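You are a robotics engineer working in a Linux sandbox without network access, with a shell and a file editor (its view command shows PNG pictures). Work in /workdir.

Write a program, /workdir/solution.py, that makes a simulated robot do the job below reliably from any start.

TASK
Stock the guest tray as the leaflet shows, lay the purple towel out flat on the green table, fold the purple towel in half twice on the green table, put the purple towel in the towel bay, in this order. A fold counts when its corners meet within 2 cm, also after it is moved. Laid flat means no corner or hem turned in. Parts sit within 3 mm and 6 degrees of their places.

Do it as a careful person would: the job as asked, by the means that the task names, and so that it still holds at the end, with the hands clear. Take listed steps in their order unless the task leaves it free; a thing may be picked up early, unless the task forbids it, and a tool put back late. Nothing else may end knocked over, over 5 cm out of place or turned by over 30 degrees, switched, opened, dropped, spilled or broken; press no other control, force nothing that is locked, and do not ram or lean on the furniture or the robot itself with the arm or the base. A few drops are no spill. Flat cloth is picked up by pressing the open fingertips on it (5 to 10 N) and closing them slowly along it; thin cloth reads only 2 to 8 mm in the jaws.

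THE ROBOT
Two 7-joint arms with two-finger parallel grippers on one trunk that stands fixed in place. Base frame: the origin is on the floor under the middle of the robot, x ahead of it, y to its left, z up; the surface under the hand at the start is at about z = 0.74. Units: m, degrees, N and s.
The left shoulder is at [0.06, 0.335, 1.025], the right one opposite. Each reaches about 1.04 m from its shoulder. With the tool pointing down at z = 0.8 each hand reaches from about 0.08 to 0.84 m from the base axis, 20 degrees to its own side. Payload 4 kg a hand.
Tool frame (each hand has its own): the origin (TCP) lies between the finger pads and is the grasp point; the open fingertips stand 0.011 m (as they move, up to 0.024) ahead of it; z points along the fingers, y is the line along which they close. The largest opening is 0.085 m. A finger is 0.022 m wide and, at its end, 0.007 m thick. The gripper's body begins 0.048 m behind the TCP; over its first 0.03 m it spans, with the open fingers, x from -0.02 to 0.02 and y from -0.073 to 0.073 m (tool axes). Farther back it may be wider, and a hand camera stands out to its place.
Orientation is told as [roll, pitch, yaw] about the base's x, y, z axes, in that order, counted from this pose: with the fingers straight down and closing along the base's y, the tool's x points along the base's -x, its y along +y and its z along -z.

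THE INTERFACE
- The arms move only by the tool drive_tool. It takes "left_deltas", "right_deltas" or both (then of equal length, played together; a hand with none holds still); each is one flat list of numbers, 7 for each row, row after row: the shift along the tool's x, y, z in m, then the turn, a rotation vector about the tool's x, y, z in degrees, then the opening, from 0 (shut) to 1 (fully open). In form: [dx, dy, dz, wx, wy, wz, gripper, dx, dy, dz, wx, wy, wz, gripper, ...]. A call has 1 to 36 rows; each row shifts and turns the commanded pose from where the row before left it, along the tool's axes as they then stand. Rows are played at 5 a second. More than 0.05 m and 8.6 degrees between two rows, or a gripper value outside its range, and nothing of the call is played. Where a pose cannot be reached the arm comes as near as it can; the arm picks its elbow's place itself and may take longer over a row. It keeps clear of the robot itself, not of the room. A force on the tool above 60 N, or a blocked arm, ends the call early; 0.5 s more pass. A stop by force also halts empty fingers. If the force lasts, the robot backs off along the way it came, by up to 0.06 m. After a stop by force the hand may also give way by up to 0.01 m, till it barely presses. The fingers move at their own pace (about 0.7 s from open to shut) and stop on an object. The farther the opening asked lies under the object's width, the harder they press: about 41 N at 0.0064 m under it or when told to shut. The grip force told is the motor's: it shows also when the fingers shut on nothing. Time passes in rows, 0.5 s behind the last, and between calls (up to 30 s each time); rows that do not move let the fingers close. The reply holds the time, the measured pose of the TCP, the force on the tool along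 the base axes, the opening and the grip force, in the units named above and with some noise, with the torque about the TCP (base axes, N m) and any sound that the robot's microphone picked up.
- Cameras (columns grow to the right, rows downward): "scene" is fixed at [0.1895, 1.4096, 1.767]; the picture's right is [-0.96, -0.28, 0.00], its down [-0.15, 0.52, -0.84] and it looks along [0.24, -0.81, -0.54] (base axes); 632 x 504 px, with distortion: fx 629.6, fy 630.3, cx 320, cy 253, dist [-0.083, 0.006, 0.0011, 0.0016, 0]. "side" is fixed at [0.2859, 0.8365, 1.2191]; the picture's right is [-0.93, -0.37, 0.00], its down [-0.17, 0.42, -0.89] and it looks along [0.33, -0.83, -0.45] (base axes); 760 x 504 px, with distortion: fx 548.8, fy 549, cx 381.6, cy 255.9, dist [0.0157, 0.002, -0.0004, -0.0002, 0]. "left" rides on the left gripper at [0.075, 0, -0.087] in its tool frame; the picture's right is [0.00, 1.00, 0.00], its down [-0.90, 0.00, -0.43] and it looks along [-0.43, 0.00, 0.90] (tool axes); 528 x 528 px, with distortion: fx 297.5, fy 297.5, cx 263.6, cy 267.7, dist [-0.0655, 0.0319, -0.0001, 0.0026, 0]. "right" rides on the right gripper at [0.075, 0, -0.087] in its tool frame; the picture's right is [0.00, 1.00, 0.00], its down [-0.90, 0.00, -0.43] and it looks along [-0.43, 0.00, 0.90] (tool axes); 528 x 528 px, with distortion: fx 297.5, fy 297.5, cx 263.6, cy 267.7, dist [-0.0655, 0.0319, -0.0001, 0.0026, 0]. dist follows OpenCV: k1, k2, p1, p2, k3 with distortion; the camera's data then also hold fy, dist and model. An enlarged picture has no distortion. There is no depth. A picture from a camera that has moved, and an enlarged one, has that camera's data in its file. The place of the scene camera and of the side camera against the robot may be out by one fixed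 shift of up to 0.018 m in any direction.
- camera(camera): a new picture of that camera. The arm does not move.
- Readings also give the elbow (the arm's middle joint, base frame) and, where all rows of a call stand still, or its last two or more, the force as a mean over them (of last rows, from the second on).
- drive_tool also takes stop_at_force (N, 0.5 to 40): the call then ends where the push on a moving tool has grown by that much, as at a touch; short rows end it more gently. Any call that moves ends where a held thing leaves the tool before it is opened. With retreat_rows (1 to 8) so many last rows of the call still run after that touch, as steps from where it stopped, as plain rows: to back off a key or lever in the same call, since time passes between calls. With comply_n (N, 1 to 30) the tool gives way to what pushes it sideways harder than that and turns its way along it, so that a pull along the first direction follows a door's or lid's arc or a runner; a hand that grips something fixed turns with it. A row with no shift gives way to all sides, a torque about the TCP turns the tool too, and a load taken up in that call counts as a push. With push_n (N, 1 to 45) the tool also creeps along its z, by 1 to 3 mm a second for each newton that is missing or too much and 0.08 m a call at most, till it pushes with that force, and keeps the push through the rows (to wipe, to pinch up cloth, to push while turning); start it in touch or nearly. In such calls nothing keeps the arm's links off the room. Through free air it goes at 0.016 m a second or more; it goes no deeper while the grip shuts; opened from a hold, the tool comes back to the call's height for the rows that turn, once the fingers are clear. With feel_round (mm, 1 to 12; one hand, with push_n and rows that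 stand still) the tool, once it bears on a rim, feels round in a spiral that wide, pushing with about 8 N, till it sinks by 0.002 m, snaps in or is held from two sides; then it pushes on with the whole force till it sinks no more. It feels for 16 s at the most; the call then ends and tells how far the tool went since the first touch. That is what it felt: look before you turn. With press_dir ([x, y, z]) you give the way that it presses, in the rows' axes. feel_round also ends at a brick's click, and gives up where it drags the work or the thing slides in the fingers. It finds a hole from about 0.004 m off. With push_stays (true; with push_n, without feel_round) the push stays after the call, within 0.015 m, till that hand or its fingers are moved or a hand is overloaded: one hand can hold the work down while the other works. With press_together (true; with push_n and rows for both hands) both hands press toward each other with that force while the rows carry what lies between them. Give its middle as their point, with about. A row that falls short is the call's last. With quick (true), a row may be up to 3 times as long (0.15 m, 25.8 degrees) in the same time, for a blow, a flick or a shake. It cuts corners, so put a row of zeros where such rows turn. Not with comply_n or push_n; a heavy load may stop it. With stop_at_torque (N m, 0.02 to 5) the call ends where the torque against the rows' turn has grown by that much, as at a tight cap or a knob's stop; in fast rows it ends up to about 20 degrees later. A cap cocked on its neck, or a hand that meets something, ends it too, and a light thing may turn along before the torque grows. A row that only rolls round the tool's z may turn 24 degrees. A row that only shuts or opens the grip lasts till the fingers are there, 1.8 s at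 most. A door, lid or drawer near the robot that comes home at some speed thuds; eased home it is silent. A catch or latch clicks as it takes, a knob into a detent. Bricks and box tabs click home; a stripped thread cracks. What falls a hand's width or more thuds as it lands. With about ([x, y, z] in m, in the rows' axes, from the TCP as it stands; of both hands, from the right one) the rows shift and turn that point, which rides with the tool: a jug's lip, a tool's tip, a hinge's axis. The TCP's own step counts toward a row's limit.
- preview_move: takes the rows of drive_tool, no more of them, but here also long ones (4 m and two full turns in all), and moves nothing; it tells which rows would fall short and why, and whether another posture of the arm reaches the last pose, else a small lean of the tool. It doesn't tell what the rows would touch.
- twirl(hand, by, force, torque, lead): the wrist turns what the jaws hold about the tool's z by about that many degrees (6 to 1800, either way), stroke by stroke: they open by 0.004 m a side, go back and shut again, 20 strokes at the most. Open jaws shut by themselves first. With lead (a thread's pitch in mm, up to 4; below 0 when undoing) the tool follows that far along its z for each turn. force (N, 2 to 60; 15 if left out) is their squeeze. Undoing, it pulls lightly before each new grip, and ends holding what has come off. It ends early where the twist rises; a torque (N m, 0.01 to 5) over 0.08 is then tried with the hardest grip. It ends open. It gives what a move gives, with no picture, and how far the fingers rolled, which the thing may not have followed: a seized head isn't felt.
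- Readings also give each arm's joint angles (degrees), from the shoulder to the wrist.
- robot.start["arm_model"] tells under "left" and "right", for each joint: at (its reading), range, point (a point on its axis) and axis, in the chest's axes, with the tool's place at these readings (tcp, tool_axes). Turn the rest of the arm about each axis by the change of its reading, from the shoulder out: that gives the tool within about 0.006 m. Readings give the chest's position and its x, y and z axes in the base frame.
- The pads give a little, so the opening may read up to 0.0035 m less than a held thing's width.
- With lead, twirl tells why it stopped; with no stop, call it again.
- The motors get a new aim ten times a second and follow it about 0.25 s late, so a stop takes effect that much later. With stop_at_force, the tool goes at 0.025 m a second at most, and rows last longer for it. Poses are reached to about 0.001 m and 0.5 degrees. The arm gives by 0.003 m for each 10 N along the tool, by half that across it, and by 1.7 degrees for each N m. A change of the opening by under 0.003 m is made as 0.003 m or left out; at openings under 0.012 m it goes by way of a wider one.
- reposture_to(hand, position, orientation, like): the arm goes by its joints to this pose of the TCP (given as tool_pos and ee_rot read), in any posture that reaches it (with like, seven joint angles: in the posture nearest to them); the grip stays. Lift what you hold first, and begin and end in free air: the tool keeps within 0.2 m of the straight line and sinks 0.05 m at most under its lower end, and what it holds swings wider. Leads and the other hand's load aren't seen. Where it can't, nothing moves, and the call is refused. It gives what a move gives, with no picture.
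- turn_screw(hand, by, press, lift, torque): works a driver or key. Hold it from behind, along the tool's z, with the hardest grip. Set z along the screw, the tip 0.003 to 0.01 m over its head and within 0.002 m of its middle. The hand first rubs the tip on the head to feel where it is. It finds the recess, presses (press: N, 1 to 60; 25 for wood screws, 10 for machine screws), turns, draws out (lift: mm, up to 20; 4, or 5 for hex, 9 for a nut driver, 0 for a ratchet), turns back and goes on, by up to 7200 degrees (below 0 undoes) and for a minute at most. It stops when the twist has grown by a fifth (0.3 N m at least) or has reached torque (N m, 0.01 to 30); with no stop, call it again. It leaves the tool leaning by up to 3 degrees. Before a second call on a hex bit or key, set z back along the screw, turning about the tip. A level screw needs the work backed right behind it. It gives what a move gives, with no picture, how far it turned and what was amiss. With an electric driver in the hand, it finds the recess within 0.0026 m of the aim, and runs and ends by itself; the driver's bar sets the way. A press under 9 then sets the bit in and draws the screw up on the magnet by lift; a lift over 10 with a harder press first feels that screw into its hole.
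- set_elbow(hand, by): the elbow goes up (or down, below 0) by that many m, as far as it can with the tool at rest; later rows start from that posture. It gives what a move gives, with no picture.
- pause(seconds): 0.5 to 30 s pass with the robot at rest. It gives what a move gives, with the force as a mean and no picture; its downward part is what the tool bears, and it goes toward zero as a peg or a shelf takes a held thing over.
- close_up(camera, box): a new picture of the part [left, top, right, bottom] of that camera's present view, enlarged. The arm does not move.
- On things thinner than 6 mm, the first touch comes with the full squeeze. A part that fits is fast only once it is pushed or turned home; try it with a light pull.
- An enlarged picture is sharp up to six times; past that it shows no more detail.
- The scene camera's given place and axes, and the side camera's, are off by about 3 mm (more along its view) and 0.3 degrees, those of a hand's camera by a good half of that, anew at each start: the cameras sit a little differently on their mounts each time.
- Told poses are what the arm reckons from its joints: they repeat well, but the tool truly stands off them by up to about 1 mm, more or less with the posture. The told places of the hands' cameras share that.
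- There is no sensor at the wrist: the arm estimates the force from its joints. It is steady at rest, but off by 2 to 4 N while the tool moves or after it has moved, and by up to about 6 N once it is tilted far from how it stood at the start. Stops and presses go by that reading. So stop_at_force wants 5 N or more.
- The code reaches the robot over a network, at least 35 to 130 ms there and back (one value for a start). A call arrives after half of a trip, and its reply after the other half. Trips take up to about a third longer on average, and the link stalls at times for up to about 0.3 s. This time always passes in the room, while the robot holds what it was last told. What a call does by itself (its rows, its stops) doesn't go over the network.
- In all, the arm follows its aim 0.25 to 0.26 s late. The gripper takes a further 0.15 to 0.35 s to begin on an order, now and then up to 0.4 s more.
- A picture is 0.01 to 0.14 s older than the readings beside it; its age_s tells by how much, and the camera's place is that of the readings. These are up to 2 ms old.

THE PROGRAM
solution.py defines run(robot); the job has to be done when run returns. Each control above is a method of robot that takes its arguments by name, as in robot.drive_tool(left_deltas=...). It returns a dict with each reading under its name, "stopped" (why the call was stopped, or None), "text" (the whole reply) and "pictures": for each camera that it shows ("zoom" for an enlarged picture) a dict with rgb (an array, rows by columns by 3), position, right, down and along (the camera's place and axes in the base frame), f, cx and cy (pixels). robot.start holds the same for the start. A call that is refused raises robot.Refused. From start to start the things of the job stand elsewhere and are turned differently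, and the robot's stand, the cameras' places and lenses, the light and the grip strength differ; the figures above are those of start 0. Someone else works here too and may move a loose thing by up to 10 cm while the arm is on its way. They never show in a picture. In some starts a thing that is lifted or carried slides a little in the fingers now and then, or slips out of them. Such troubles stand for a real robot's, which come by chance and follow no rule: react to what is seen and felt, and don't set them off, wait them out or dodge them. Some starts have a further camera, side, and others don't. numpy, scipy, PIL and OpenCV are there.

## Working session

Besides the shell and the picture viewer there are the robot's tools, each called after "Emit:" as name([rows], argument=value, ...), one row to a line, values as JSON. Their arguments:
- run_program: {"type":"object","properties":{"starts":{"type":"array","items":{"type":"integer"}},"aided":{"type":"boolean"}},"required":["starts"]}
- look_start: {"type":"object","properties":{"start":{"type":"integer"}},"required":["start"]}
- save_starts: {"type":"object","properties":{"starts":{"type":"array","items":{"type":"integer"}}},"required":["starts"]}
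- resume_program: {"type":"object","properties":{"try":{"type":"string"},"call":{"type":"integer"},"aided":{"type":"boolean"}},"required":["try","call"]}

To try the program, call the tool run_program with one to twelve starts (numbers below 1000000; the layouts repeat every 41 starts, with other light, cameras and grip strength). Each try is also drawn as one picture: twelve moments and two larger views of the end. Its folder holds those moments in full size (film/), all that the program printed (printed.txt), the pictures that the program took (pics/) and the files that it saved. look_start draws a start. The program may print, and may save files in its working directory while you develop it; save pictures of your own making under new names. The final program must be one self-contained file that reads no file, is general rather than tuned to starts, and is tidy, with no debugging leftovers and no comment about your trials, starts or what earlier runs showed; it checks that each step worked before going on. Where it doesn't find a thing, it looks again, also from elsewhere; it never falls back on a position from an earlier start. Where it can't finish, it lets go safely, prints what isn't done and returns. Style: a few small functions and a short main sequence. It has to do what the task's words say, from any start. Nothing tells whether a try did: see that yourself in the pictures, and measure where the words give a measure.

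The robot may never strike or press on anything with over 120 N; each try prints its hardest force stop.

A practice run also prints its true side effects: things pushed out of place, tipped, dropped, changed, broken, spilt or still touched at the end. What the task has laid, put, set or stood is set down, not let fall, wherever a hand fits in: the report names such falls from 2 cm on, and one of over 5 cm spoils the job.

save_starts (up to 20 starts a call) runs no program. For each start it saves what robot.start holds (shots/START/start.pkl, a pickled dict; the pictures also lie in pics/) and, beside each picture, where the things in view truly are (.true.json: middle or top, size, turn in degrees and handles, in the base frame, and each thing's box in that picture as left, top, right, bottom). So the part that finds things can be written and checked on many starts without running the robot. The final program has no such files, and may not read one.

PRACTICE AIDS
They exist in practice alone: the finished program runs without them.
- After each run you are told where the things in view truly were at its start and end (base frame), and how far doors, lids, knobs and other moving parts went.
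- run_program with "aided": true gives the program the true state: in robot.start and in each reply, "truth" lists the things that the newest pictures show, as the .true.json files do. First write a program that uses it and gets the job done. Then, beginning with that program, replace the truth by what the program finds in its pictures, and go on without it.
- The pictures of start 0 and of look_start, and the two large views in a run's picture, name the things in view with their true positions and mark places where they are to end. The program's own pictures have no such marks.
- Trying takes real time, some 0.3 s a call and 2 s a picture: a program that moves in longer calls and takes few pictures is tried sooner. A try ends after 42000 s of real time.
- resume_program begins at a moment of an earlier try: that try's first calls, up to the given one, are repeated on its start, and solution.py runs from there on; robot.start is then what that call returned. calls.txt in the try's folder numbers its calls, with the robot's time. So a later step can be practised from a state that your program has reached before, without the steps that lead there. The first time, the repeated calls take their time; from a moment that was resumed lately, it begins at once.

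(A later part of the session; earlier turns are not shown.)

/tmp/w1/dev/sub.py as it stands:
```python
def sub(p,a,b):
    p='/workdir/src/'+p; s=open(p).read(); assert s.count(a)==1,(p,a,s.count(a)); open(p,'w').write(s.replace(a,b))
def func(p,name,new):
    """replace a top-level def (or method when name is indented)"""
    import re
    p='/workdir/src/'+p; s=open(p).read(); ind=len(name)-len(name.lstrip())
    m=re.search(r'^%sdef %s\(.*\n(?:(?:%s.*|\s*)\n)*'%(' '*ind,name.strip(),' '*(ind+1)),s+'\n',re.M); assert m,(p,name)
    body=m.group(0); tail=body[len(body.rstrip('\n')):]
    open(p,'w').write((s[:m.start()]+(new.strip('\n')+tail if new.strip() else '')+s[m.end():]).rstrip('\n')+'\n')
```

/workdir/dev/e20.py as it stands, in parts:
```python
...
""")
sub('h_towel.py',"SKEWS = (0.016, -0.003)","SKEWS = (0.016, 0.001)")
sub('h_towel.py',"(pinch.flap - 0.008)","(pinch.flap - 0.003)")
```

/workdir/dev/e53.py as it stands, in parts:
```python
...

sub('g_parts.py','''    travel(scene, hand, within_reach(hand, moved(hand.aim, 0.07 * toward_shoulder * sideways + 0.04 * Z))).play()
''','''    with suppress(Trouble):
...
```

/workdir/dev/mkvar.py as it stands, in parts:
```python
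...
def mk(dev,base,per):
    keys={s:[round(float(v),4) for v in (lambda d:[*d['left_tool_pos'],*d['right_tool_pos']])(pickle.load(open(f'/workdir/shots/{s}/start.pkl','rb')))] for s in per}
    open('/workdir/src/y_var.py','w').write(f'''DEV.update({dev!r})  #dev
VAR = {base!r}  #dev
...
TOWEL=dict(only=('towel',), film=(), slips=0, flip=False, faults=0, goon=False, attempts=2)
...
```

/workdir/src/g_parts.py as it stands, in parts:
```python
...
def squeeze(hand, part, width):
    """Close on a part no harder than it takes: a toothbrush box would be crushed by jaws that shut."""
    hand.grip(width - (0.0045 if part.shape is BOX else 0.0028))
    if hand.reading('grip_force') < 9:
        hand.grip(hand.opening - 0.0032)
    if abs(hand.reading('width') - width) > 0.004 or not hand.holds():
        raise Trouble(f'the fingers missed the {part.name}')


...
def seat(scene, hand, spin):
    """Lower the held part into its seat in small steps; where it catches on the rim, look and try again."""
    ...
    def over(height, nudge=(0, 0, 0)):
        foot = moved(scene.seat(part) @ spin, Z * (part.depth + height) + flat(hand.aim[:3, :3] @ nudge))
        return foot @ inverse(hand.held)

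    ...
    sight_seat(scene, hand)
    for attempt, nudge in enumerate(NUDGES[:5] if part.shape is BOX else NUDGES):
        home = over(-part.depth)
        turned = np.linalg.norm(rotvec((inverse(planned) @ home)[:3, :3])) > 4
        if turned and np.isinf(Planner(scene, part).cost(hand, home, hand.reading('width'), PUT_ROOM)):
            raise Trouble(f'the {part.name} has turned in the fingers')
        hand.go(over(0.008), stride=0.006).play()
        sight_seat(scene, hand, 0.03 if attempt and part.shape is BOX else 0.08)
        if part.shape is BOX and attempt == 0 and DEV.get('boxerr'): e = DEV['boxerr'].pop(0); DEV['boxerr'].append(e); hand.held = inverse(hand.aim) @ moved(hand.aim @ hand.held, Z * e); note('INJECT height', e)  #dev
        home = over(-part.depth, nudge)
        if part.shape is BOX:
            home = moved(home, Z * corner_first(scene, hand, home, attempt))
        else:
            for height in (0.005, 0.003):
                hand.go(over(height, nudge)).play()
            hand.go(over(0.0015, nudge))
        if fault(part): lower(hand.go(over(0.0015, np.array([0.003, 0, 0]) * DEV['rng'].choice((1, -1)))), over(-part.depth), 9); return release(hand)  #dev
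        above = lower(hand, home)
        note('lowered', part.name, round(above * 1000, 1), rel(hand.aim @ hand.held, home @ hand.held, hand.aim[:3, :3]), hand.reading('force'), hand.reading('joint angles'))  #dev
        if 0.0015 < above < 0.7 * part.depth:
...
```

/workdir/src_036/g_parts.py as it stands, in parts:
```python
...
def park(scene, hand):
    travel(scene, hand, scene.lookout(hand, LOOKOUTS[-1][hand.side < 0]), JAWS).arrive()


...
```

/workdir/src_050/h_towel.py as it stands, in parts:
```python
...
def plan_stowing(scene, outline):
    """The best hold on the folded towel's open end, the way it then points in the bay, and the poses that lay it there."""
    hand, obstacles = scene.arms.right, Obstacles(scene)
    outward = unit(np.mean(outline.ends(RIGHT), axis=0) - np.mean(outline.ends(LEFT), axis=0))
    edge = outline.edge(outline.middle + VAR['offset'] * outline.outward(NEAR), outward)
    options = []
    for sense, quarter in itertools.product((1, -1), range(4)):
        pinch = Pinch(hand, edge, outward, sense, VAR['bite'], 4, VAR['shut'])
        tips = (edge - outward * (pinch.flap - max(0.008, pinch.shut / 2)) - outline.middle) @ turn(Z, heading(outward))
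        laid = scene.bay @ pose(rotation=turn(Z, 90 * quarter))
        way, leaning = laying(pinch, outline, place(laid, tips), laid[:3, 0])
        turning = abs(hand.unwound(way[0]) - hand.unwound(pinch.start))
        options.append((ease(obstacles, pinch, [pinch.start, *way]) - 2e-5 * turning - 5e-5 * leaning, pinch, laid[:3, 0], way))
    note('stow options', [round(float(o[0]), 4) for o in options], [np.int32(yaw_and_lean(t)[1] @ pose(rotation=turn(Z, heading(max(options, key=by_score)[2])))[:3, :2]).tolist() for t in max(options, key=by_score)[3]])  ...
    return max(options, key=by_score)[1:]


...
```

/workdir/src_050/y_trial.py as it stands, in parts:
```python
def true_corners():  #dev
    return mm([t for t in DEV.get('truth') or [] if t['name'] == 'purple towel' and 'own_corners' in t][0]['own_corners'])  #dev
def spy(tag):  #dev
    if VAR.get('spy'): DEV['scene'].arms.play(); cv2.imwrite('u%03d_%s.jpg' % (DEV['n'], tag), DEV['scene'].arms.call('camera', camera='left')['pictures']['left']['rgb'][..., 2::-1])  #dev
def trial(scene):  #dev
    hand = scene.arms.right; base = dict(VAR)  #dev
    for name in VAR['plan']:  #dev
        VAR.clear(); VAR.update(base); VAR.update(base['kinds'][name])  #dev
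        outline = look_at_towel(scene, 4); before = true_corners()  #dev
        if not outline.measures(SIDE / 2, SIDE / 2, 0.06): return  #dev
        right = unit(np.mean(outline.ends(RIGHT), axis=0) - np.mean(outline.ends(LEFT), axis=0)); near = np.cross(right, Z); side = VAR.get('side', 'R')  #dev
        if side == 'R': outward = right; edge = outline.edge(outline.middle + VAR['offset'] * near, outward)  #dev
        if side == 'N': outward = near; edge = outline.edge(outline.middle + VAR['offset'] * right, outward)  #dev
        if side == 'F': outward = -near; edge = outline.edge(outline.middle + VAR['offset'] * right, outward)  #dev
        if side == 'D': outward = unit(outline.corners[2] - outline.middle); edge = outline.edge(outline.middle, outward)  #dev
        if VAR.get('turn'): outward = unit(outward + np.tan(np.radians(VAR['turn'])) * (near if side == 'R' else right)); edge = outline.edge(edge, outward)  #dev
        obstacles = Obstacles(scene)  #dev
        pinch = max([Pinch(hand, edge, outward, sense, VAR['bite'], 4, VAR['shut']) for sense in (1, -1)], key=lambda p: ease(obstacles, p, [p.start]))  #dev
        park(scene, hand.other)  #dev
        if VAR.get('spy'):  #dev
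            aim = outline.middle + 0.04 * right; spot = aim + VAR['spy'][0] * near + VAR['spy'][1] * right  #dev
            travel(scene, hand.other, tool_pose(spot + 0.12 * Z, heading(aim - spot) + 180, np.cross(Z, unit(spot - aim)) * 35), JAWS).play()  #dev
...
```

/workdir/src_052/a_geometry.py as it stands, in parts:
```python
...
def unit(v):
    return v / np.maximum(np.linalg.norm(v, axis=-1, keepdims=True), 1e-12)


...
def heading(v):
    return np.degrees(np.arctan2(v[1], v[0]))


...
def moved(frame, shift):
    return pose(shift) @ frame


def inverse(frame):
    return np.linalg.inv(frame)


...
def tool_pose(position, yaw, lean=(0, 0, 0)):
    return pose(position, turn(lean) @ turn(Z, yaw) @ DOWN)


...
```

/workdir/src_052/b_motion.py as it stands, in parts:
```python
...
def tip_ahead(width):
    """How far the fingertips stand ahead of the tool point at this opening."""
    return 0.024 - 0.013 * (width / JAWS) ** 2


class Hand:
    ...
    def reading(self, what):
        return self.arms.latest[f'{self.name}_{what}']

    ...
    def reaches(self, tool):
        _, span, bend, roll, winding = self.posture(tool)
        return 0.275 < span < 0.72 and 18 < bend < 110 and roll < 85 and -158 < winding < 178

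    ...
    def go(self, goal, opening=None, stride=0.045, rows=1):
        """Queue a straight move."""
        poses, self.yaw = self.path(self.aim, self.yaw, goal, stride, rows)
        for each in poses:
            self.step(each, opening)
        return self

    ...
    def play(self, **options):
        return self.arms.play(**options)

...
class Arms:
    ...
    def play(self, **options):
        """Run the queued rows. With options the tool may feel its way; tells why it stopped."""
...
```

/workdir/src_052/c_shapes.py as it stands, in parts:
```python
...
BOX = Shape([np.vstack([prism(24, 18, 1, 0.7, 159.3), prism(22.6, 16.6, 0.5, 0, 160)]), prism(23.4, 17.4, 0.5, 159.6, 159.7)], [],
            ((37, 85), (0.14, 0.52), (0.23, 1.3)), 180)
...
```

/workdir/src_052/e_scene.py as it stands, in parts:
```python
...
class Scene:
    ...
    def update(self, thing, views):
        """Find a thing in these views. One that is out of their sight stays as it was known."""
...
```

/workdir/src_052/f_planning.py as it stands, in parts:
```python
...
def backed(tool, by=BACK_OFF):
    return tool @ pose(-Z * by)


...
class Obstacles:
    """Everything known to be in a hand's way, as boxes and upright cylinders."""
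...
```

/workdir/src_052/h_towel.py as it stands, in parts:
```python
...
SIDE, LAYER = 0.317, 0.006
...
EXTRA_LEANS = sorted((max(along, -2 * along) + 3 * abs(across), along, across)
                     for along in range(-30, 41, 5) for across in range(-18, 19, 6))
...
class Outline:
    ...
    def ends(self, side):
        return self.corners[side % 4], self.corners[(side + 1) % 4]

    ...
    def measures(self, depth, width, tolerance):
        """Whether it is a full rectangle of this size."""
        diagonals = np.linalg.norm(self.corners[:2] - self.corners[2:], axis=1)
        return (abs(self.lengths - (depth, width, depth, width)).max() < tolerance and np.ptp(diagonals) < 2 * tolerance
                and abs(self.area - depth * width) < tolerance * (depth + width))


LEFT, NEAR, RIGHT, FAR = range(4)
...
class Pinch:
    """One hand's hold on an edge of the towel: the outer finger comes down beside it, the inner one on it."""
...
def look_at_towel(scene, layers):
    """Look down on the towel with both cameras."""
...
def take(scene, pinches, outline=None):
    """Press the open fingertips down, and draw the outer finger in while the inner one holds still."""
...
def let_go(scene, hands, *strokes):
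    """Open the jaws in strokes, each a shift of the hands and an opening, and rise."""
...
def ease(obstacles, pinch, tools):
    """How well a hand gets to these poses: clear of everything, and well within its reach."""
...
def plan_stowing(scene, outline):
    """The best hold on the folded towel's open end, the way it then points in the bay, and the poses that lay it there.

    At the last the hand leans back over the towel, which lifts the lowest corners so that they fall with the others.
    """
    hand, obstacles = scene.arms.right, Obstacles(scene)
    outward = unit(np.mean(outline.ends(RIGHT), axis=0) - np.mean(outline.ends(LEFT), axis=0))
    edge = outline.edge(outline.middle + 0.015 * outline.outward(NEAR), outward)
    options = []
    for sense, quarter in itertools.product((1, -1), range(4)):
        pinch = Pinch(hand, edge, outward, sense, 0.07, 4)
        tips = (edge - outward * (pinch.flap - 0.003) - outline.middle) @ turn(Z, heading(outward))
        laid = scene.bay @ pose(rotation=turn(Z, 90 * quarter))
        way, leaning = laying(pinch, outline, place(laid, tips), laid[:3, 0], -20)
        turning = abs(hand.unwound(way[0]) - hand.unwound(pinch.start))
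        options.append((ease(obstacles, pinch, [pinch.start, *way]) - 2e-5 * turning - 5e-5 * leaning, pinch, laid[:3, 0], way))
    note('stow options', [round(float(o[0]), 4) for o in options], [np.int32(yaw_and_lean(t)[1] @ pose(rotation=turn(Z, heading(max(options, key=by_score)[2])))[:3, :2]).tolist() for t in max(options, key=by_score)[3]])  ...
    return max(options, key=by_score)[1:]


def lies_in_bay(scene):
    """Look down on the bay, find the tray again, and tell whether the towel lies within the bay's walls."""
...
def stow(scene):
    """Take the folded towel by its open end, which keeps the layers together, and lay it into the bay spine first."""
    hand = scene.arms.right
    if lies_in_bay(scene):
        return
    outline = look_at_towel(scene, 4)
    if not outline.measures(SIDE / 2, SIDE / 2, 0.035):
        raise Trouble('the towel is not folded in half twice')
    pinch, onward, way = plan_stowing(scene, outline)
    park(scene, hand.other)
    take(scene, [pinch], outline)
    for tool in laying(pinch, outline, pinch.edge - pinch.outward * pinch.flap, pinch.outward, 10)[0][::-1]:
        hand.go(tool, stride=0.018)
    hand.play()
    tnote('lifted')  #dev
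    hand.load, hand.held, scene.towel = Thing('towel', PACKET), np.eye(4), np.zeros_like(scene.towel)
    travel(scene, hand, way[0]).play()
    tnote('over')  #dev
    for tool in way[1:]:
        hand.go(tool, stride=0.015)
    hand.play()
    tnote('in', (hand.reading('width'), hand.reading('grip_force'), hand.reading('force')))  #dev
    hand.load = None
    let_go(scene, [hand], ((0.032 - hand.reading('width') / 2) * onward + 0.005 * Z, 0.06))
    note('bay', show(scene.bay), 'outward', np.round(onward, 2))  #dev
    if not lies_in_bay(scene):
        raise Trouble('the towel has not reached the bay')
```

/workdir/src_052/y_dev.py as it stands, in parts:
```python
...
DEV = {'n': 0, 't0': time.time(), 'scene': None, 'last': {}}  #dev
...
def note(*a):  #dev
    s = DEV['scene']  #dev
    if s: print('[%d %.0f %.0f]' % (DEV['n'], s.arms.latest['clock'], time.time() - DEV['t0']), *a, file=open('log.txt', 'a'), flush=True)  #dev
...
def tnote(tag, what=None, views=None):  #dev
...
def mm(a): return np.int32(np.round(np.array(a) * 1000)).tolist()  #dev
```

View /workdir/view/a.png

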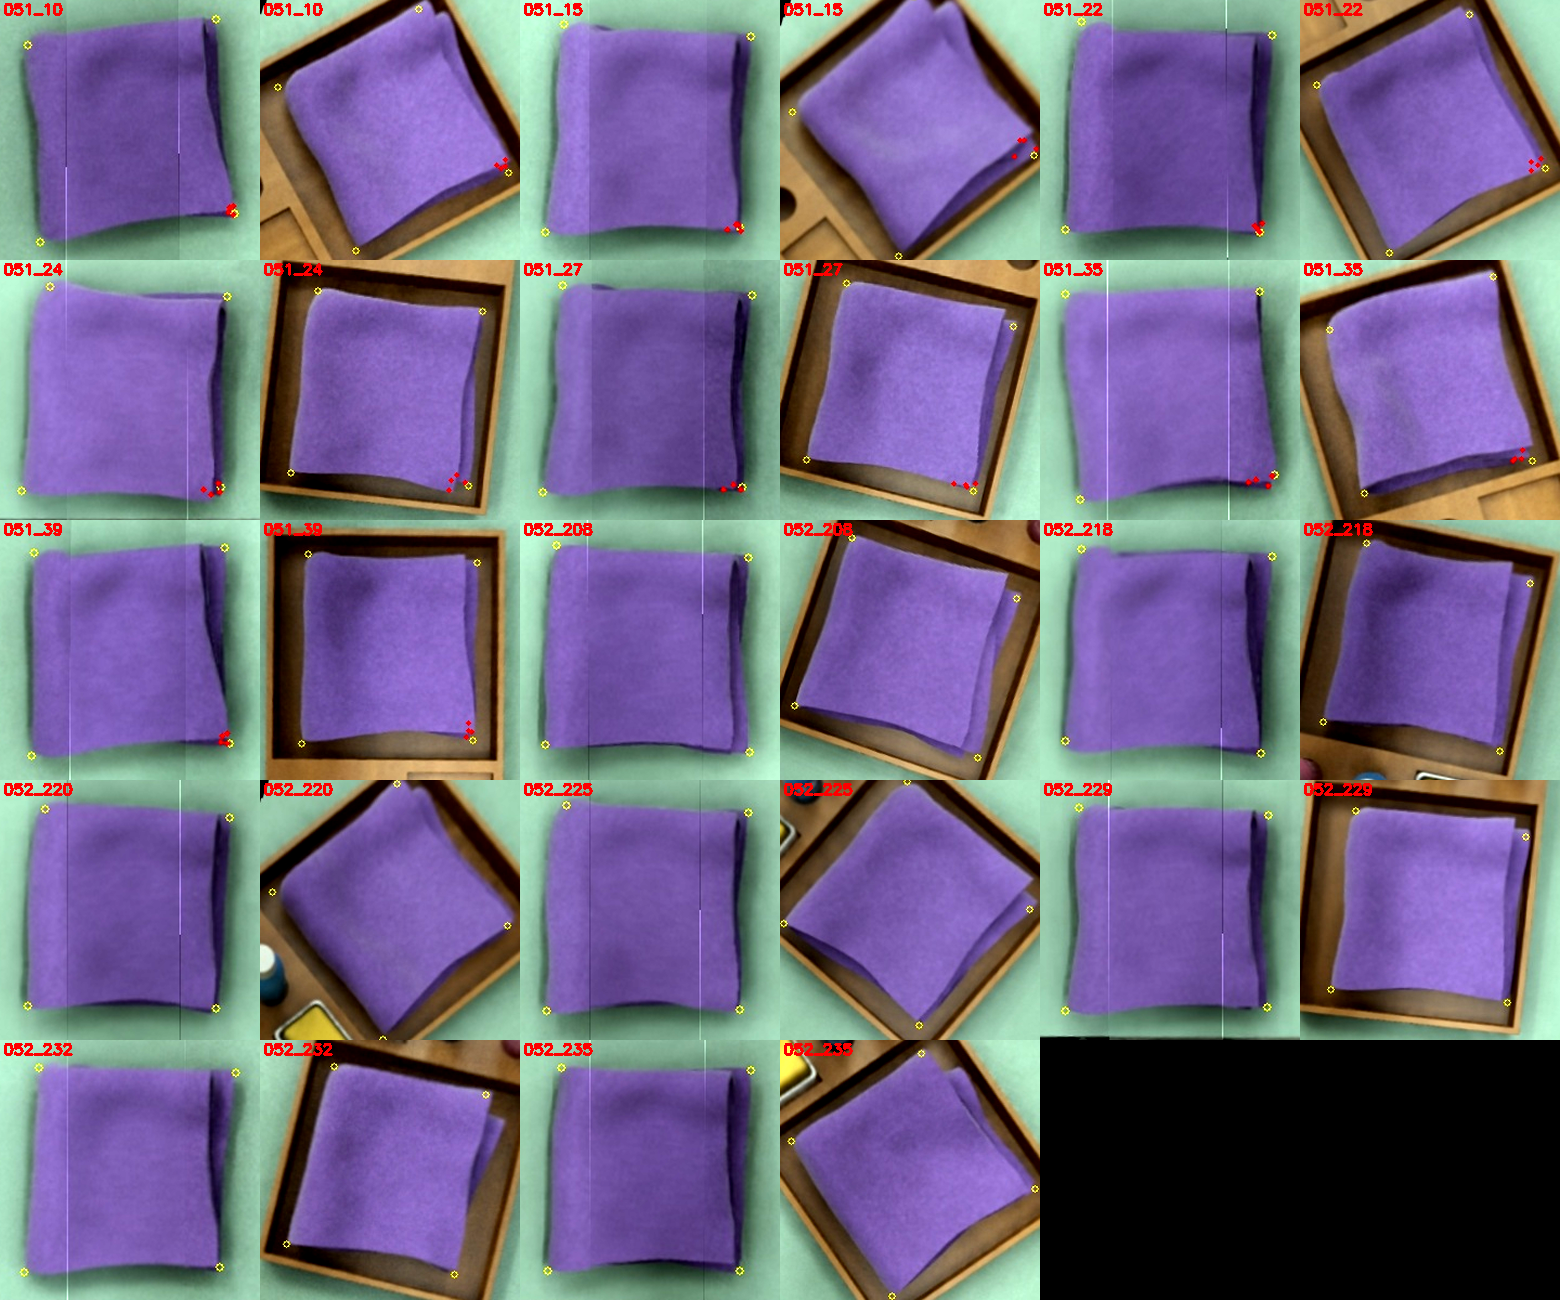

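```bash
cd /workdir/dev; cat > e53b.py <<'EOF'
from sub import *
func('h_towel.py','laying','''
def laying(pinch, outline, tips, outward, last_lean, last_across=0):
    """The poses that lay the hanging towel down till the fingertips are over a point, and what their leans cost."""
    hanging = (pinch.edge - outline.edge(pinch.edge, -pinch.outward)) @ pinch.outward - pinch.flap
    stations = [(-hanging, hanging + 0.05, 10, 0, 1), (-hanging, hanging + 0.02, 10, 0, 1), (-0.03, 0.045, 10, last_across, 1), (0, 0.025, last_lean, last_across, 5)]
    yaw, way, cost = heading(outward) + 90 * pinch.sense, [], 0
    pull = outward + np.cross(outward, Z) * VAR['sweep'] * VAR['offset'] / hanging
    for ahead, height, outward_lean, side_lean, weight in stations:
        for awkwardness, along, across in EXTRA_LEANS:
            lean = (outward_lean + along) * np.cross(Z, outward) + (side_lean + across) * outward
            tool = backed(tool_pose(tips + pull * ahead + Z * height, yaw, lean), tip_ahead(0))
            if pinch.hand.reaches(tool):
                break
        way.append(tool)
        cost += weight * awkwardness
    return way, cost
''')
sub('h_towel.py',"outline.middle + 0.015 * outline.outward(NEAR)","outline.middle + VAR['offset'] * outline.outward(NEAR)")
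sub('h_towel.py',"Pinch(hand, edge, outward, sense, 0.07, 4)","Pinch(hand, edge, outward, sense, VAR['bite'], 4)")
sub('h_towel.py',"laid[:3, 0], -20)","laid[:3, 0], VAR['lean'], VAR['across'])")
sub('h_towel.py',"""    if lies_in_bay(scene):
        return
    outline""","""    if VAR.get('plan'): trial(scene)  #dev
    if lies_in_bay(scene):
        return
    outline""")
sub('g_parts.py',"""        if part.shape is BOX and attempt == 0 and DEV.get('boxerr'): e = DEV['boxerr'].pop(0); DEV['boxerr'].append(e); hand.held = inverse(hand.aim) @ moved(hand.aim @ hand.held, Z * e); note('INJECT height', e)  #dev
        home = over(-part.depth, nudge)
""","""        home = over(-part.depth, nudge)
        if part.shape is BOX and VAR.get('boxerr'): e = VAR['boxerr'][part.seat[0] > 50]; home = moved(home, Z * e); note('INJECT height', e)  #dev
""")
open('../src/y_trial.py','w').write('''def true_corners():  #dev
    return mm([t for t in DEV.get('truth') or [] if t['name'] == 'purple towel' and 'own_corners' in t][0]['own_corners'])  #dev
def trial(scene):  #dev
    hand = scene.arms.right; base = dict(VAR); plan = VAR['plan']; base['plan'] = VAR['plan'] = []  #dev
    for i, name in enumerate(plan):  #dev
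        VAR.clear(); VAR.update(base); VAR.update(base['kinds'][name])  #dev
        if i == len(plan) - 1: return note('BAYKIND', name)  #dev
        outline = look_at_towel(scene, 4); before = true_corners()  #dev
        if not outline.measures(SIDE / 2, SIDE / 2, 0.06): return  #dev
        outward = right = unit(np.mean(outline.ends(RIGHT), axis=0) - np.mean(outline.ends(LEFT), axis=0))  #dev
        edge = outline.edge(outline.middle + VAR['offset'] * outline.outward(NEAR), outward); obstacles = Obstacles(scene)  #dev
        pinch = max([Pinch(hand, edge, outward, sense, VAR['bite'], 4) for sense in (1, -1)], key=lambda p: ease(obstacles, p, [p.start]))  #dev
        park(scene, hand.other)  #dev
        take(scene, [pinch]); pinched = true_corners(); width = hand.reading('width')  #dev
        tips = pinch.edge - pinch.outward * pinch.flap  #dev
        for tool in laying(pinch, outline, tips, outward, 10)[0][::-1]: hand.go(tool, stride=0.018)  #dev
        for tool in laying(pinch, outline, tips + 0.003 * outward, outward, VAR['lean'], VAR['across'])[0][1:]: hand.go(tool, stride=0.015)  #dev
        hand.play(); laid = true_corners(); tnote('in')  #dev
        let_go(scene, [hand], ((0.032 - hand.reading('width') / 2) * outward + 0.005 * Z, 0.06))  #dev
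        note('REP', repr((name, np.round(right[:2], 3).tolist(), before, pinched, laid, true_corners(), round(width, 4))))  #dev
''')
from mkvar import *
kinds=dict(a=dict(offset=0.026,bite=0.064,lean=-25,across=0),b=dict(offset=0.034,bite=0.06,lean=-33,across=0),c=dict(offset=0.026,bite=0.064,lean=-25,across=14),d=dict(offset=0.036,bite=0.06,lean=-27,across=16))
mk(dict(TOWEL,only=('towel','toothbrush'),own=('in',),attempts=4),dict(offset=0.015,bite=0.07,lean=-20,across=0,sweep=0.6,kinds=kinds),
   {7:dict(plan=list('aaaa'),boxerr=(0.0045,-0.004)),30:dict(plan=list('bbbb'),boxerr=(-0.004,0.0045)),34:dict(plan=list('cccc'),boxerr=(0,0.006)),36:dict(plan=list('dddd'),boxerr=(0,0.003)),
    4:dict(plan=list('cabd'),boxerr=(0.003,0)),8:dict(plan=list('dbac')),12:dict(plan=list('acdb'))})
EOF
python3 e53b.py
```

```text
2121 solution.py
```

Emit:
run_program(starts=[7,30,34,36,4,8,12], aided=true)

```text
start 7: the program ran to its end; ended at 655 s after 278 calls; force stops 0; side effects: none; picture: runs/053_start7/film.png
truly, at the start (base frame, m): guest tray middle [0.641, -0.508, 0.753], turned -83.0 degrees; green rinsing cup middle [0.601, 0.313, 0.784], turned -91.0 degrees; green cup lid middle [0.413, 0.34, 0.76], turned 119.0 degrees; shampoo bottle middle [0.68, 0.197, 0.79], turned -91.0 degrees; body wash bottle middle [0.61, 0.198, 0.79], turned -91.0 degrees; white soap dish middle [0.411, 0.223, 0.755], turned 164.0 degrees; yellow soap bar middle [0.53, 0.214, 0.759], turned -91.0 degrees; toothbrush box middle [0.687, 0.332, 0.827], turned -91.0 degrees; toothbrush box middle [0.686, 0.272, 0.827], turned -91.0 degrees; purple towel middle [0.634, -0.106, 0.754], its own corners [[0.732, 0.041, 0.743], [0.481, 0.035, 0.744], [0.547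, -0.25, 0.743], [0.752, -0.257, 0.758]], 61% lying open; green table top [0.77, -0.1, 0.74], turned -90.0 degrees; towel bay top [0.572, -0.516, 0.745], turned -83.0 degrees; grey parts board middle [0.566, 0.258, 0.753], turned -91.0 degrees
truly, at the end (base frame, m): guest tray middle [0.641, -0.508, 0.753], turned -83.0 degrees; green rinsing cup middle [0.601, 0.313, 0.784], turned -91.0 degrees; green cup lid middle [0.413, 0.34, 0.76], turned 119.0 degrees; shampoo bottle middle [0.68, 0.197, 0.79], turned -91.0 degrees; body wash bottle middle [0.61, 0.198, 0.79], turned -91.0 degrees; white soap dish middle [0.411, 0.223, 0.755], turned 164.0 degrees; yellow soap bar middle [0.53, 0.214, 0.759], turned -91.0 degrees; toothbrush box middle [0.79, -0.563, 0.825], turned -83.0 degrees; toothbrush box middle [0.783, -0.503, 0.825], turned -83.0 degrees; purple towel middle [0.572, -0.525, 0.76], its own corners [[0.511, -0.614, 0.757], [0.512, -0.612, 0.764], [0.517, -0.61, 0.748], [0.517, -0.617, 0.754]], 26% lying open; green table top [0.77, -0.1, 0.74], turned -90.0 degrees; towel bay top [0.571, -0.517, 0.745], turned -83.0 degrees; grey parts board middle [0.566, 0.258, 0.753], turned -91.0 degrees
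truly, parts that move: brown carton left bottom flap turns from 90 (shut) to 0 (open) degrees: 0 at the start, 0 to 0 on the way, 0 at the end; brown carton front bottom flap turns from 90 (shut) to 0 (open) degrees: 0 at the start, 0 to 0 on the way, 0 at the end; brown carton back bottom flap turns from 90 (shut) to 0 (open) degrees: 0 at the start, 0 to 0 on the way, 0 at the end
Trouble: the toothbrush box has shifted in the fingers
Trouble: the toothbrush box lies otherwise than it seemed
Trouble: neither hand can get at the toothbrush box
Trouble: stopped in row 31 (right hand): the held thing left the tool; the commanded pose is now the measured one

start 30: the program ran to its end; ended at 525 s after 274 calls; force stops 0; side effects: none; picture: runs/053_start30/film.png
truly, at the start (base frame, m): guest tray middle [0.641, -0.502, 0.753], turned -55.0 degrees; green rinsing cup middle [0.6, 0.342, 0.784], turned -94.0 degrees; green cup lid middle [0.51, 0.348, 0.761], turned -94.0 degrees; shampoo bottle middle [0.427, 0.355, 0.79], turned -4.0 degrees; body wash bottle middle [0.449, 0.44, 0.755], turned -3.0 degrees; white soap dish middle [0.417, 0.264, 0.756], turned 71.0 degrees; yellow soap bar middle [0.523, 0.247, 0.759], turned -94.0 degrees; toothbrush box middle [0.686, 0.356, 0.827], turned -94.0 degrees; toothbrush box middle [0.682, 0.296, 0.827], turned -94.0 degrees; purple towel middle [0.569, -0.049, 0.754], its own corners [[0.7, 0.069, 0.743], [0.455, 0.125, 0.744], [0.45, -0.167, 0.743], [0.646, -0.225, 0.758]], 62% lying open; green table top [0.77, -0.05, 0.74], turned -90.0 degrees; towel bay top [0.584, -0.542, 0.745], turned -55.0 degrees; grey parts board middle [0.561, 0.289, 0.753], turned -94.0 degrees
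truly, at the end (base frame, m): guest tray middle [0.642, -0.502, 0.753], turned -55.0 degrees; green rinsing cup middle [0.6, 0.342, 0.784], turned -94.0 degrees; green cup lid middle [0.51, 0.348, 0.761], turned -94.0 degrees; shampoo bottle middle [0.427, 0.355, 0.79], turned -4.0 degrees; body wash bottle middle [0.449, 0.44, 0.755], turned -3.0 degrees; white soap dish middle [0.417, 0.264, 0.756], turned 71.0 degrees; yellow soap bar middle [0.523, 0.247, 0.759], turned -94.0 degrees; toothbrush box middle [0.799, -0.481, 0.825], turned 125.0 degrees; toothbrush box middle [0.766, -0.431, 0.825], turned 125.0 degrees; purple towel middle [0.589, -0.546, 0.76], its own corners [[0.558, -0.643, 0.758], [0.557, -0.638, 0.766], [0.58, -0.661, 0.748], [0.581, -0.661, 0.754]], 27% lying open; green table top [0.77, -0.05, 0.74], turned -90.0 degrees; towel bay top [0.584, -0.542, 0.745], turned -55.0 degrees; grey parts board middle [0.561, 0.289, 0.753], turned -94.0 degrees
truly, parts that move: brown carton left wall turns from 90 (shut) to 0 (open) degrees: 2 at the start, 2 to 2 on the way, 2 at the end; brown carton left bottom flap turns from 90 (shut) to 0 (open) degrees: 0 at the start, 0 to 0 on the way, 0 at the end; brown carton front bottom flap turns from 90 (shut) to 0 (open) degrees: 0 at the start, 0 to 0 on the way, 0 at the end; brown carton back bottom flap turns from 90 (shut) to 0 (open) degrees: 0 at the start, 0 to 0 on the way, 0 at the end; brown carton right bottom flap turns from 90 (shut) to 0 (open) degrees: -0 at the start, -0 to -0 on the way, -0 at the end; brown carton back wall turns from 90 (shut) to 0 (open) degrees: 178 at the start, 178 to 178 on the way, 178 at the end
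Trouble: the toothbrush box would not go into its seat
Trouble: the towel is not folded in half twice
Trouble: the towel is not folded in half twice
Trouble: the towel is not folded in half twice
Trouble: the towel lies over the wall of the bay
Stopped (too many attempts). Not done: put the towel in the bay

start 34: the program ran to its end; ended at 360 s after 165 calls; force stops 0; side effects: none; picture: runs/053_start34/film.png
truly, at the start (base frame, m): guest tray middle [0.712, -0.473, 0.753], turned -21.0 degrees; green rinsing cup middle [0.619, 0.408, 0.784], turned -95.0 degrees; green cup lid middle [0.53, 0.415, 0.761], turned -95.0 degrees; shampoo bottle middle [0.401, 0.25, 0.783], turned 98.0 degrees; body wash bottle middle [0.62, 0.292, 0.79], turned -95.0 degrees; white soap dish middle [0.414, 0.333, 0.754], turned -19.0 degrees; yellow soap bar middle [0.447, 0.429, 0.759], turned 78.0 degrees; toothbrush box middle [0.706, 0.421, 0.827], turned -95.0 degrees; toothbrush box middle [0.701, 0.361, 0.827], turned -95.0 degrees; purple towel middle [0.55, 0.011, 0.754], its own corners [[0.671, 0.14, 0.743], [0.423, 0.176, 0.744], [0.441, -0.116, 0.743], [0.641, -0.157, 0.758]], 62% lying open; green table top [0.77, 0.0, 0.74], turned -90.0 degrees; towel bay top [0.687, -0.538, 0.745], turned -21.0 degrees; grey parts board middle [0.58, 0.356, 0.753], turned -95.0 degrees
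truly, at the end (base frame, m): guest tray middle [0.712, -0.472, 0.753], turned -21.0 degrees; green rinsing cup middle [0.619, 0.408, 0.784], turned -95.0 degrees; green cup lid middle [0.53, 0.415, 0.761], turned -95.0 degrees; shampoo bottle middle [0.401, 0.25, 0.783], turned 98.0 degrees; body wash bottle middle [0.62, 0.292, 0.79], turned -95.0 degrees; white soap dish middle [0.414, 0.333, 0.754], turned -19.0 degrees; yellow soap bar middle [0.447, 0.429, 0.759], turned 78.0 degrees; toothbrush box middle [0.774, -0.344, 0.825], turned -21.0 degrees; toothbrush box middle [0.831, -0.365, 0.825], turned 159.0 degrees; purple towel middle [0.693, -0.548, 0.76], its own corners [[0.592, -0.582, 0.755], [0.587, -0.57, 0.759], [0.603, -0.594, 0.748], [0.601, -0.595, 0.754]], 26% lying open; green table top [0.77, 0.0, 0.74], turned -90.0 degrees; towel bay top [0.687, -0.538, 0.745], turned -21.0 degrees; grey parts board middle [0.58, 0.356, 0.753], turned -95.0 degrees
truly, parts that move: brown carton right bottom flap turns from 90 (shut) to 0 (open) degrees: -0 at the start, -0 to -0 on the way, -0 at the end; brown carton back bottom flap turns from 90 (shut) to 0 (open) degrees: 0 at the start, 0 to 0 on the way, 0 at the end; brown carton left bottom flap turns from 90 (shut) to 0 (open) degrees: 0 at the start, 0 to 0 on the way, 0 at the end; brown carton front bottom flap turns from 90 (shut) to 0 (open) degrees: 0 at the start, 0 to 0 on the way, 0 at the end

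start 36: the program ran to its end; ended at 340 s after 161 calls; force stops 0; side effects: none; picture: runs/053_start36/film.png
truly, at the start (base frame, m): guest tray middle [0.67, -0.578, 0.753], turned -52.0 degrees; green rinsing cup middle [0.617, 0.264, 0.784], turned -93.0 degrees; green cup lid middle [0.418, 0.284, 0.758], turned 28.0 degrees; shampoo bottle middle [0.691, 0.144, 0.79], turned -93.0 degrees; body wash bottle middle [0.621, 0.148, 0.79], turned -93.0 degrees; white soap dish middle [0.462, 0.172, 0.756], turned -93.0 degrees; yellow soap bar middle [0.542, 0.167, 0.759], turned -93.0 degrees; toothbrush box middle [0.703, 0.279, 0.827], turned -93.0 degrees; toothbrush box middle [0.7, 0.219, 0.827], turned -93.0 degrees; purple towel middle [0.633, -0.105, 0.754], its own corners [[0.745, 0.032, 0.743], [0.494, 0.049, 0.744], [0.533, -0.24, 0.743], [0.736, -0.267, 0.758]], 63% lying open; green table top [0.77, -0.1, 0.74], turned -90.0 degrees; towel bay top [0.615, -0.621, 0.745], turned -52.0 degrees; grey parts board middle [0.579, 0.21, 0.753], turned -93.0 degrees
truly, at the end (base frame, m): guest tray middle [0.669, -0.579, 0.753], turned -52.0 degrees; green rinsing cup middle [0.617, 0.264, 0.784], turned -93.0 degrees; green cup lid middle [0.418, 0.284, 0.758], turned 28.0 degrees; shampoo bottle middle [0.691, 0.144, 0.79], turned -93.0 degrees; body wash bottle middle [0.621, 0.148, 0.79], turned -93.0 degrees; white soap dish middle [0.462, 0.172, 0.756], turned -93.0 degrees; yellow soap bar middle [0.542, 0.167, 0.759], turned -93.0 degrees; toothbrush box middle [0.788, -0.501, 0.825], turned -52.0 degrees; toothbrush box middle [0.825, -0.547, 0.825], turned 128.0 degrees; purple towel middle [0.624,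 -0.627, 0.762], its own corners [[0.595, -0.729, 0.748], [0.597, -0.725, 0.756], [0.63, -0.723, 0.748], [0.613, -0.724, 0.749]], 25% lying open; green table top [0.77, -0.1, 0.74], turned -90.0 degrees; towel bay top [0.614, -0.622, 0.745], turned -52.0 degrees; grey parts board middle [0.579, 0.21, 0.753], turned -93.0 degrees
truly, parts that move: brown carton left bottom flap turns from 90 (shut) to 0 (open) degrees: 0 at the start, 0 to 0 on the way, 0 at the end; brown carton right bottom flap turns from 90 (shut) to 0 (open) degrees: -0 at the start, -0 to -0 on the way, -0 at the end; brown carton back bottom flap turns from 90 (shut) to 0 (open) degrees: 0 at the start, 0 to 0 on the way, 0 at the end; brown carton front bottom flap turns from 90 (shut) to 0 (open) degrees: 0 at the start, 0 to 0 on the way, 0 at the end

start 4: the program ran to its end; ended at 356 s after 178 calls; force stops 0; side effects: none; picture: runs/053_start4/film.png
truly, at the start (base frame, m): guest tray middle [0.621, -0.445, 0.753], turned -69.0 degrees; green rinsing cup middle [0.562, 0.339, 0.784], turned -90.0 degrees; green cup lid middle [0.472, 0.338, 0.761], turned -90.0 degrees; shampoo bottle middle [0.642, 0.224, 0.79], turned -90.0 degrees; body wash bottle middle [0.572, 0.224, 0.79], turned -90.0 degrees; white soap dish middle [0.364, 0.195, 0.754], turned -160.0 degrees; yellow soap bar middle [0.492, 0.238, 0.759], turned -90.0 degrees; toothbrush box middle [0.647, 0.359, 0.827], turned -90.0 degrees; toothbrush box middle [0.647, 0.299, 0.827], turned -90.0 degrees; purple towel middle [0.604, -0.063, 0.754], its own corners [[0.746, 0.042, 0.743], [0.507, 0.121, 0.744], [0.474, -0.17, 0.743], [0.664, -0.246, 0.758]], 63% lying open; green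 table top [0.72, -0.05, 0.74], turned -90.0 degrees; towel bay top [0.556, -0.47, 0.745], turned -69.0 degrees; grey parts board middle [0.527, 0.283, 0.753], turned -90.0 degrees
truly, at the end (base frame, m): guest tray middle [0.621, -0.445, 0.753], turned -69.0 degrees; green rinsing cup middle [0.562, 0.339, 0.784], turned -90.0 degrees; green cup lid middle [0.472, 0.338, 0.761], turned -90.0 degrees; shampoo bottle middle [0.642, 0.224, 0.79], turned -90.0 degrees; body wash bottle middle [0.572, 0.224, 0.79], turned -90.0 degrees; white soap dish middle [0.364, 0.195, 0.754], turned -160.0 degrees; yellow soap bar middle [0.492, 0.238, 0.759], turned -90.0 degrees; toothbrush box middle [0.758, -0.406, 0.825], turned 111.0 degrees; toothbrush box middle [0.779, -0.461, 0.825], turned -69.0 degrees; purple towel middle [0.562, -0.478, 0.762], its own corners [[0.511, -0.567, 0.752], [0.503, -0.561, 0.758], [0.535, -0.578, 0.748], [0.517, -0.57, 0.749]], 25% lying open; green table top [0.72, -0.05, 0.74], turned -90.0 degrees; towel bay top [0.555, -0.47, 0.745], turned -69.0 degrees; grey parts board middle [0.527, 0.283, 0.753], turned -90.0 degrees
Trouble: the towel is not folded in half twice

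start 8: the program ran to its end; ended at 466 s after 238 calls; force stops 0; side effects: none; picture: runs/053_start8/film.png
truly, at the start (base frame, m): guest tray middle [0.616, -0.453, 0.753], turned -64.0 degrees; green rinsing cup middle [0.541, 0.354, 0.784], turned -84.0 degrees; green cup lid middle [0.364, 0.344, 0.761], turned -94.0 degrees; shampoo bottle middle [0.634, 0.249, 0.79], turned -84.0 degrees; body wash bottle middle [0.564, 0.241, 0.79], turned -84.0 degrees; white soap dish middle [0.398, 0.264, 0.756], turned -7.0 degrees; yellow soap bar middle [0.483, 0.247, 0.759], turned -84.0 degrees; toothbrush box middle [0.624, 0.384, 0.827], turned -84.0 degrees; toothbrush box middle [0.63, 0.324, 0.827], turned -84.0 degrees; purple towel middle [0.608, -0.024, 0.754], its own corners [[0.738, 0.095, 0.743], [0.493, 0.149, 0.744], [0.49, -0.143, 0.743], [0.687, -0.199, 0.758]], 63% lying open; green table top [0.72, -0.05, 0.74], turned -90.0 degrees; towel bay top [0.553, -0.484, 0.745], turned -64.0 degrees; grey parts board middle [0.513, 0.296, 0.753], turned -84.0 degrees; leaflet middle [0.855, 0.059, 0.873], turned -105.0 degrees
truly, at the end (base frame, m): guest tray middle [0.615, -0.453, 0.753], turned -64.0 degrees; green rinsing cup middle [0.541, 0.354, 0.784], turned -84.0 degrees; green cup lid middle [0.364, 0.344, 0.761], turned -94.0 degrees; shampoo bottle middle [0.634, 0.249, 0.79], turned -84.0 degrees; body wash bottle middle [0.564, 0.241, 0.79], turned -84.0 degrees; white soap dish middle [0.398, 0.264, 0.756], turned -7.0 degrees; yellow soap bar middle [0.483, 0.247, 0.759], turned -84.0 degrees; toothbrush box middle [0.775, -0.456, 0.825], turned 116.0 degrees; toothbrush box middle [0.748, -0.402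, 0.825], turned 115.0 degrees; purple towel middle [0.562, -0.495, 0.761], its own corners [[0.508, -0.585, 0.752], [0.496, -0.565, 0.76], [0.538, -0.597, 0.752], [0.518, -0.595, 0.749]], 25% lying open; green table top [0.72, -0.05, 0.74], turned -90.0 degrees; towel bay top [0.552, -0.484, 0.745], turned -64.0 degrees; grey parts board middle [0.513, 0.296, 0.753], turned -84.0 degrees
Trouble: stopped in row 25 (right hand): the held thing left the tool; the commanded pose is now the measured one
Trouble: the towel lies over the wall of the bay
Trouble: the towel lies over the wall of the bay
Trouble: the towel lies over the wall of the bay
Trouble: the towel lies over the wall of the bay
Stopped (too many attempts). Not done: put the towel in the bay

start 12: the program ran to its end; ended at 345 s after 166 calls; force stops 0; side effects: none; picture: runs/053_start12/film.png
truly, at the start (base frame, m): guest tray middle [0.674, -0.57, 0.753], turned -46.0 degrees; green rinsing cup middle [0.428, 0.313, 0.784], turned 43.0 degrees; green cup lid middle [0.508, 0.303, 0.761], turned -99.0 degrees; shampoo bottle middle [0.658, 0.163, 0.79], turned -99.0 degrees; body wash bottle middle [0.589, 0.174, 0.79], turned -99.0 degrees; white soap dish middle [0.433, 0.214, 0.756], turned -99.0 degrees; yellow soap bar middle [0.513, 0.201, 0.759], turned -99.0 degrees; toothbrush box middle [0.684, 0.295, 0.827], turned -99.0 degrees; toothbrush box middle [0.675, 0.236, 0.827], turned -99.0 degrees; purple towel middle [0.6, -0.078, 0.754], its own corners [[0.735, 0.035, 0.743], [0.492, 0.099, 0.744], [0.477, -0.192, 0.743], [0.671, -0.256, 0.758]], 62% lying open; green table top [0.77, -0.1, 0.74], turned -90.0 degrees; towel bay top [0.624, -0.619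, 0.745], turned -46.0 degrees; grey parts board middle [0.554, 0.24, 0.753], turned -99.0 degrees
truly, at the end (base frame, m): guest tray middle [0.672, -0.571, 0.753], turned -46.0 degrees; green rinsing cup middle [0.428, 0.313, 0.784], turned 43.0 degrees; green cup lid middle [0.508, 0.303, 0.761], turned -99.0 degrees; shampoo bottle middle [0.658, 0.163, 0.79], turned -99.0 degrees; body wash bottle middle [0.589, 0.174, 0.79], turned -99.0 degrees; white soap dish middle [0.433, 0.214, 0.756], turned -99.0 degrees; yellow soap bar middle [0.513, 0.201, 0.759], turned -99.0 degrees; toothbrush box middle [0.783, -0.481, 0.825], turned -45.0 degrees; toothbrush box middle [0.825, -0.524, 0.825], turned 134.0 degrees; purple towel middle [0.626, -0.626, 0.76], its own corners [[0.633, -0.734, 0.756], [0.62, -0.723, 0.77], [0.639, -0.722, 0.748], [0.633, -0.736, 0.75]], 26% lying open; green table top [0.77, -0.1, 0.74], turned -90.0 degrees; towel bay top [0.622, -0.62, 0.745], turned -46.0 degrees; grey parts board middle [0.554, 0.24, 0.753], turned -99.0 degrees
truly, parts that move: brown carton left bottom flap turns from 90 (shut) to 0 (open) degrees: 0 at the start, 0 to 0 on the way, 0 at the end; brown carton back bottom flap turns from 90 (shut) to 0 (open) degrees: 0 at the start, 0 to 0 on the way, 0 at the end; brown carton front bottom flap turns from 90 (shut) to 0 (open) degrees: 0 at the start, 0 to 0 on the way, 0 at the end
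```

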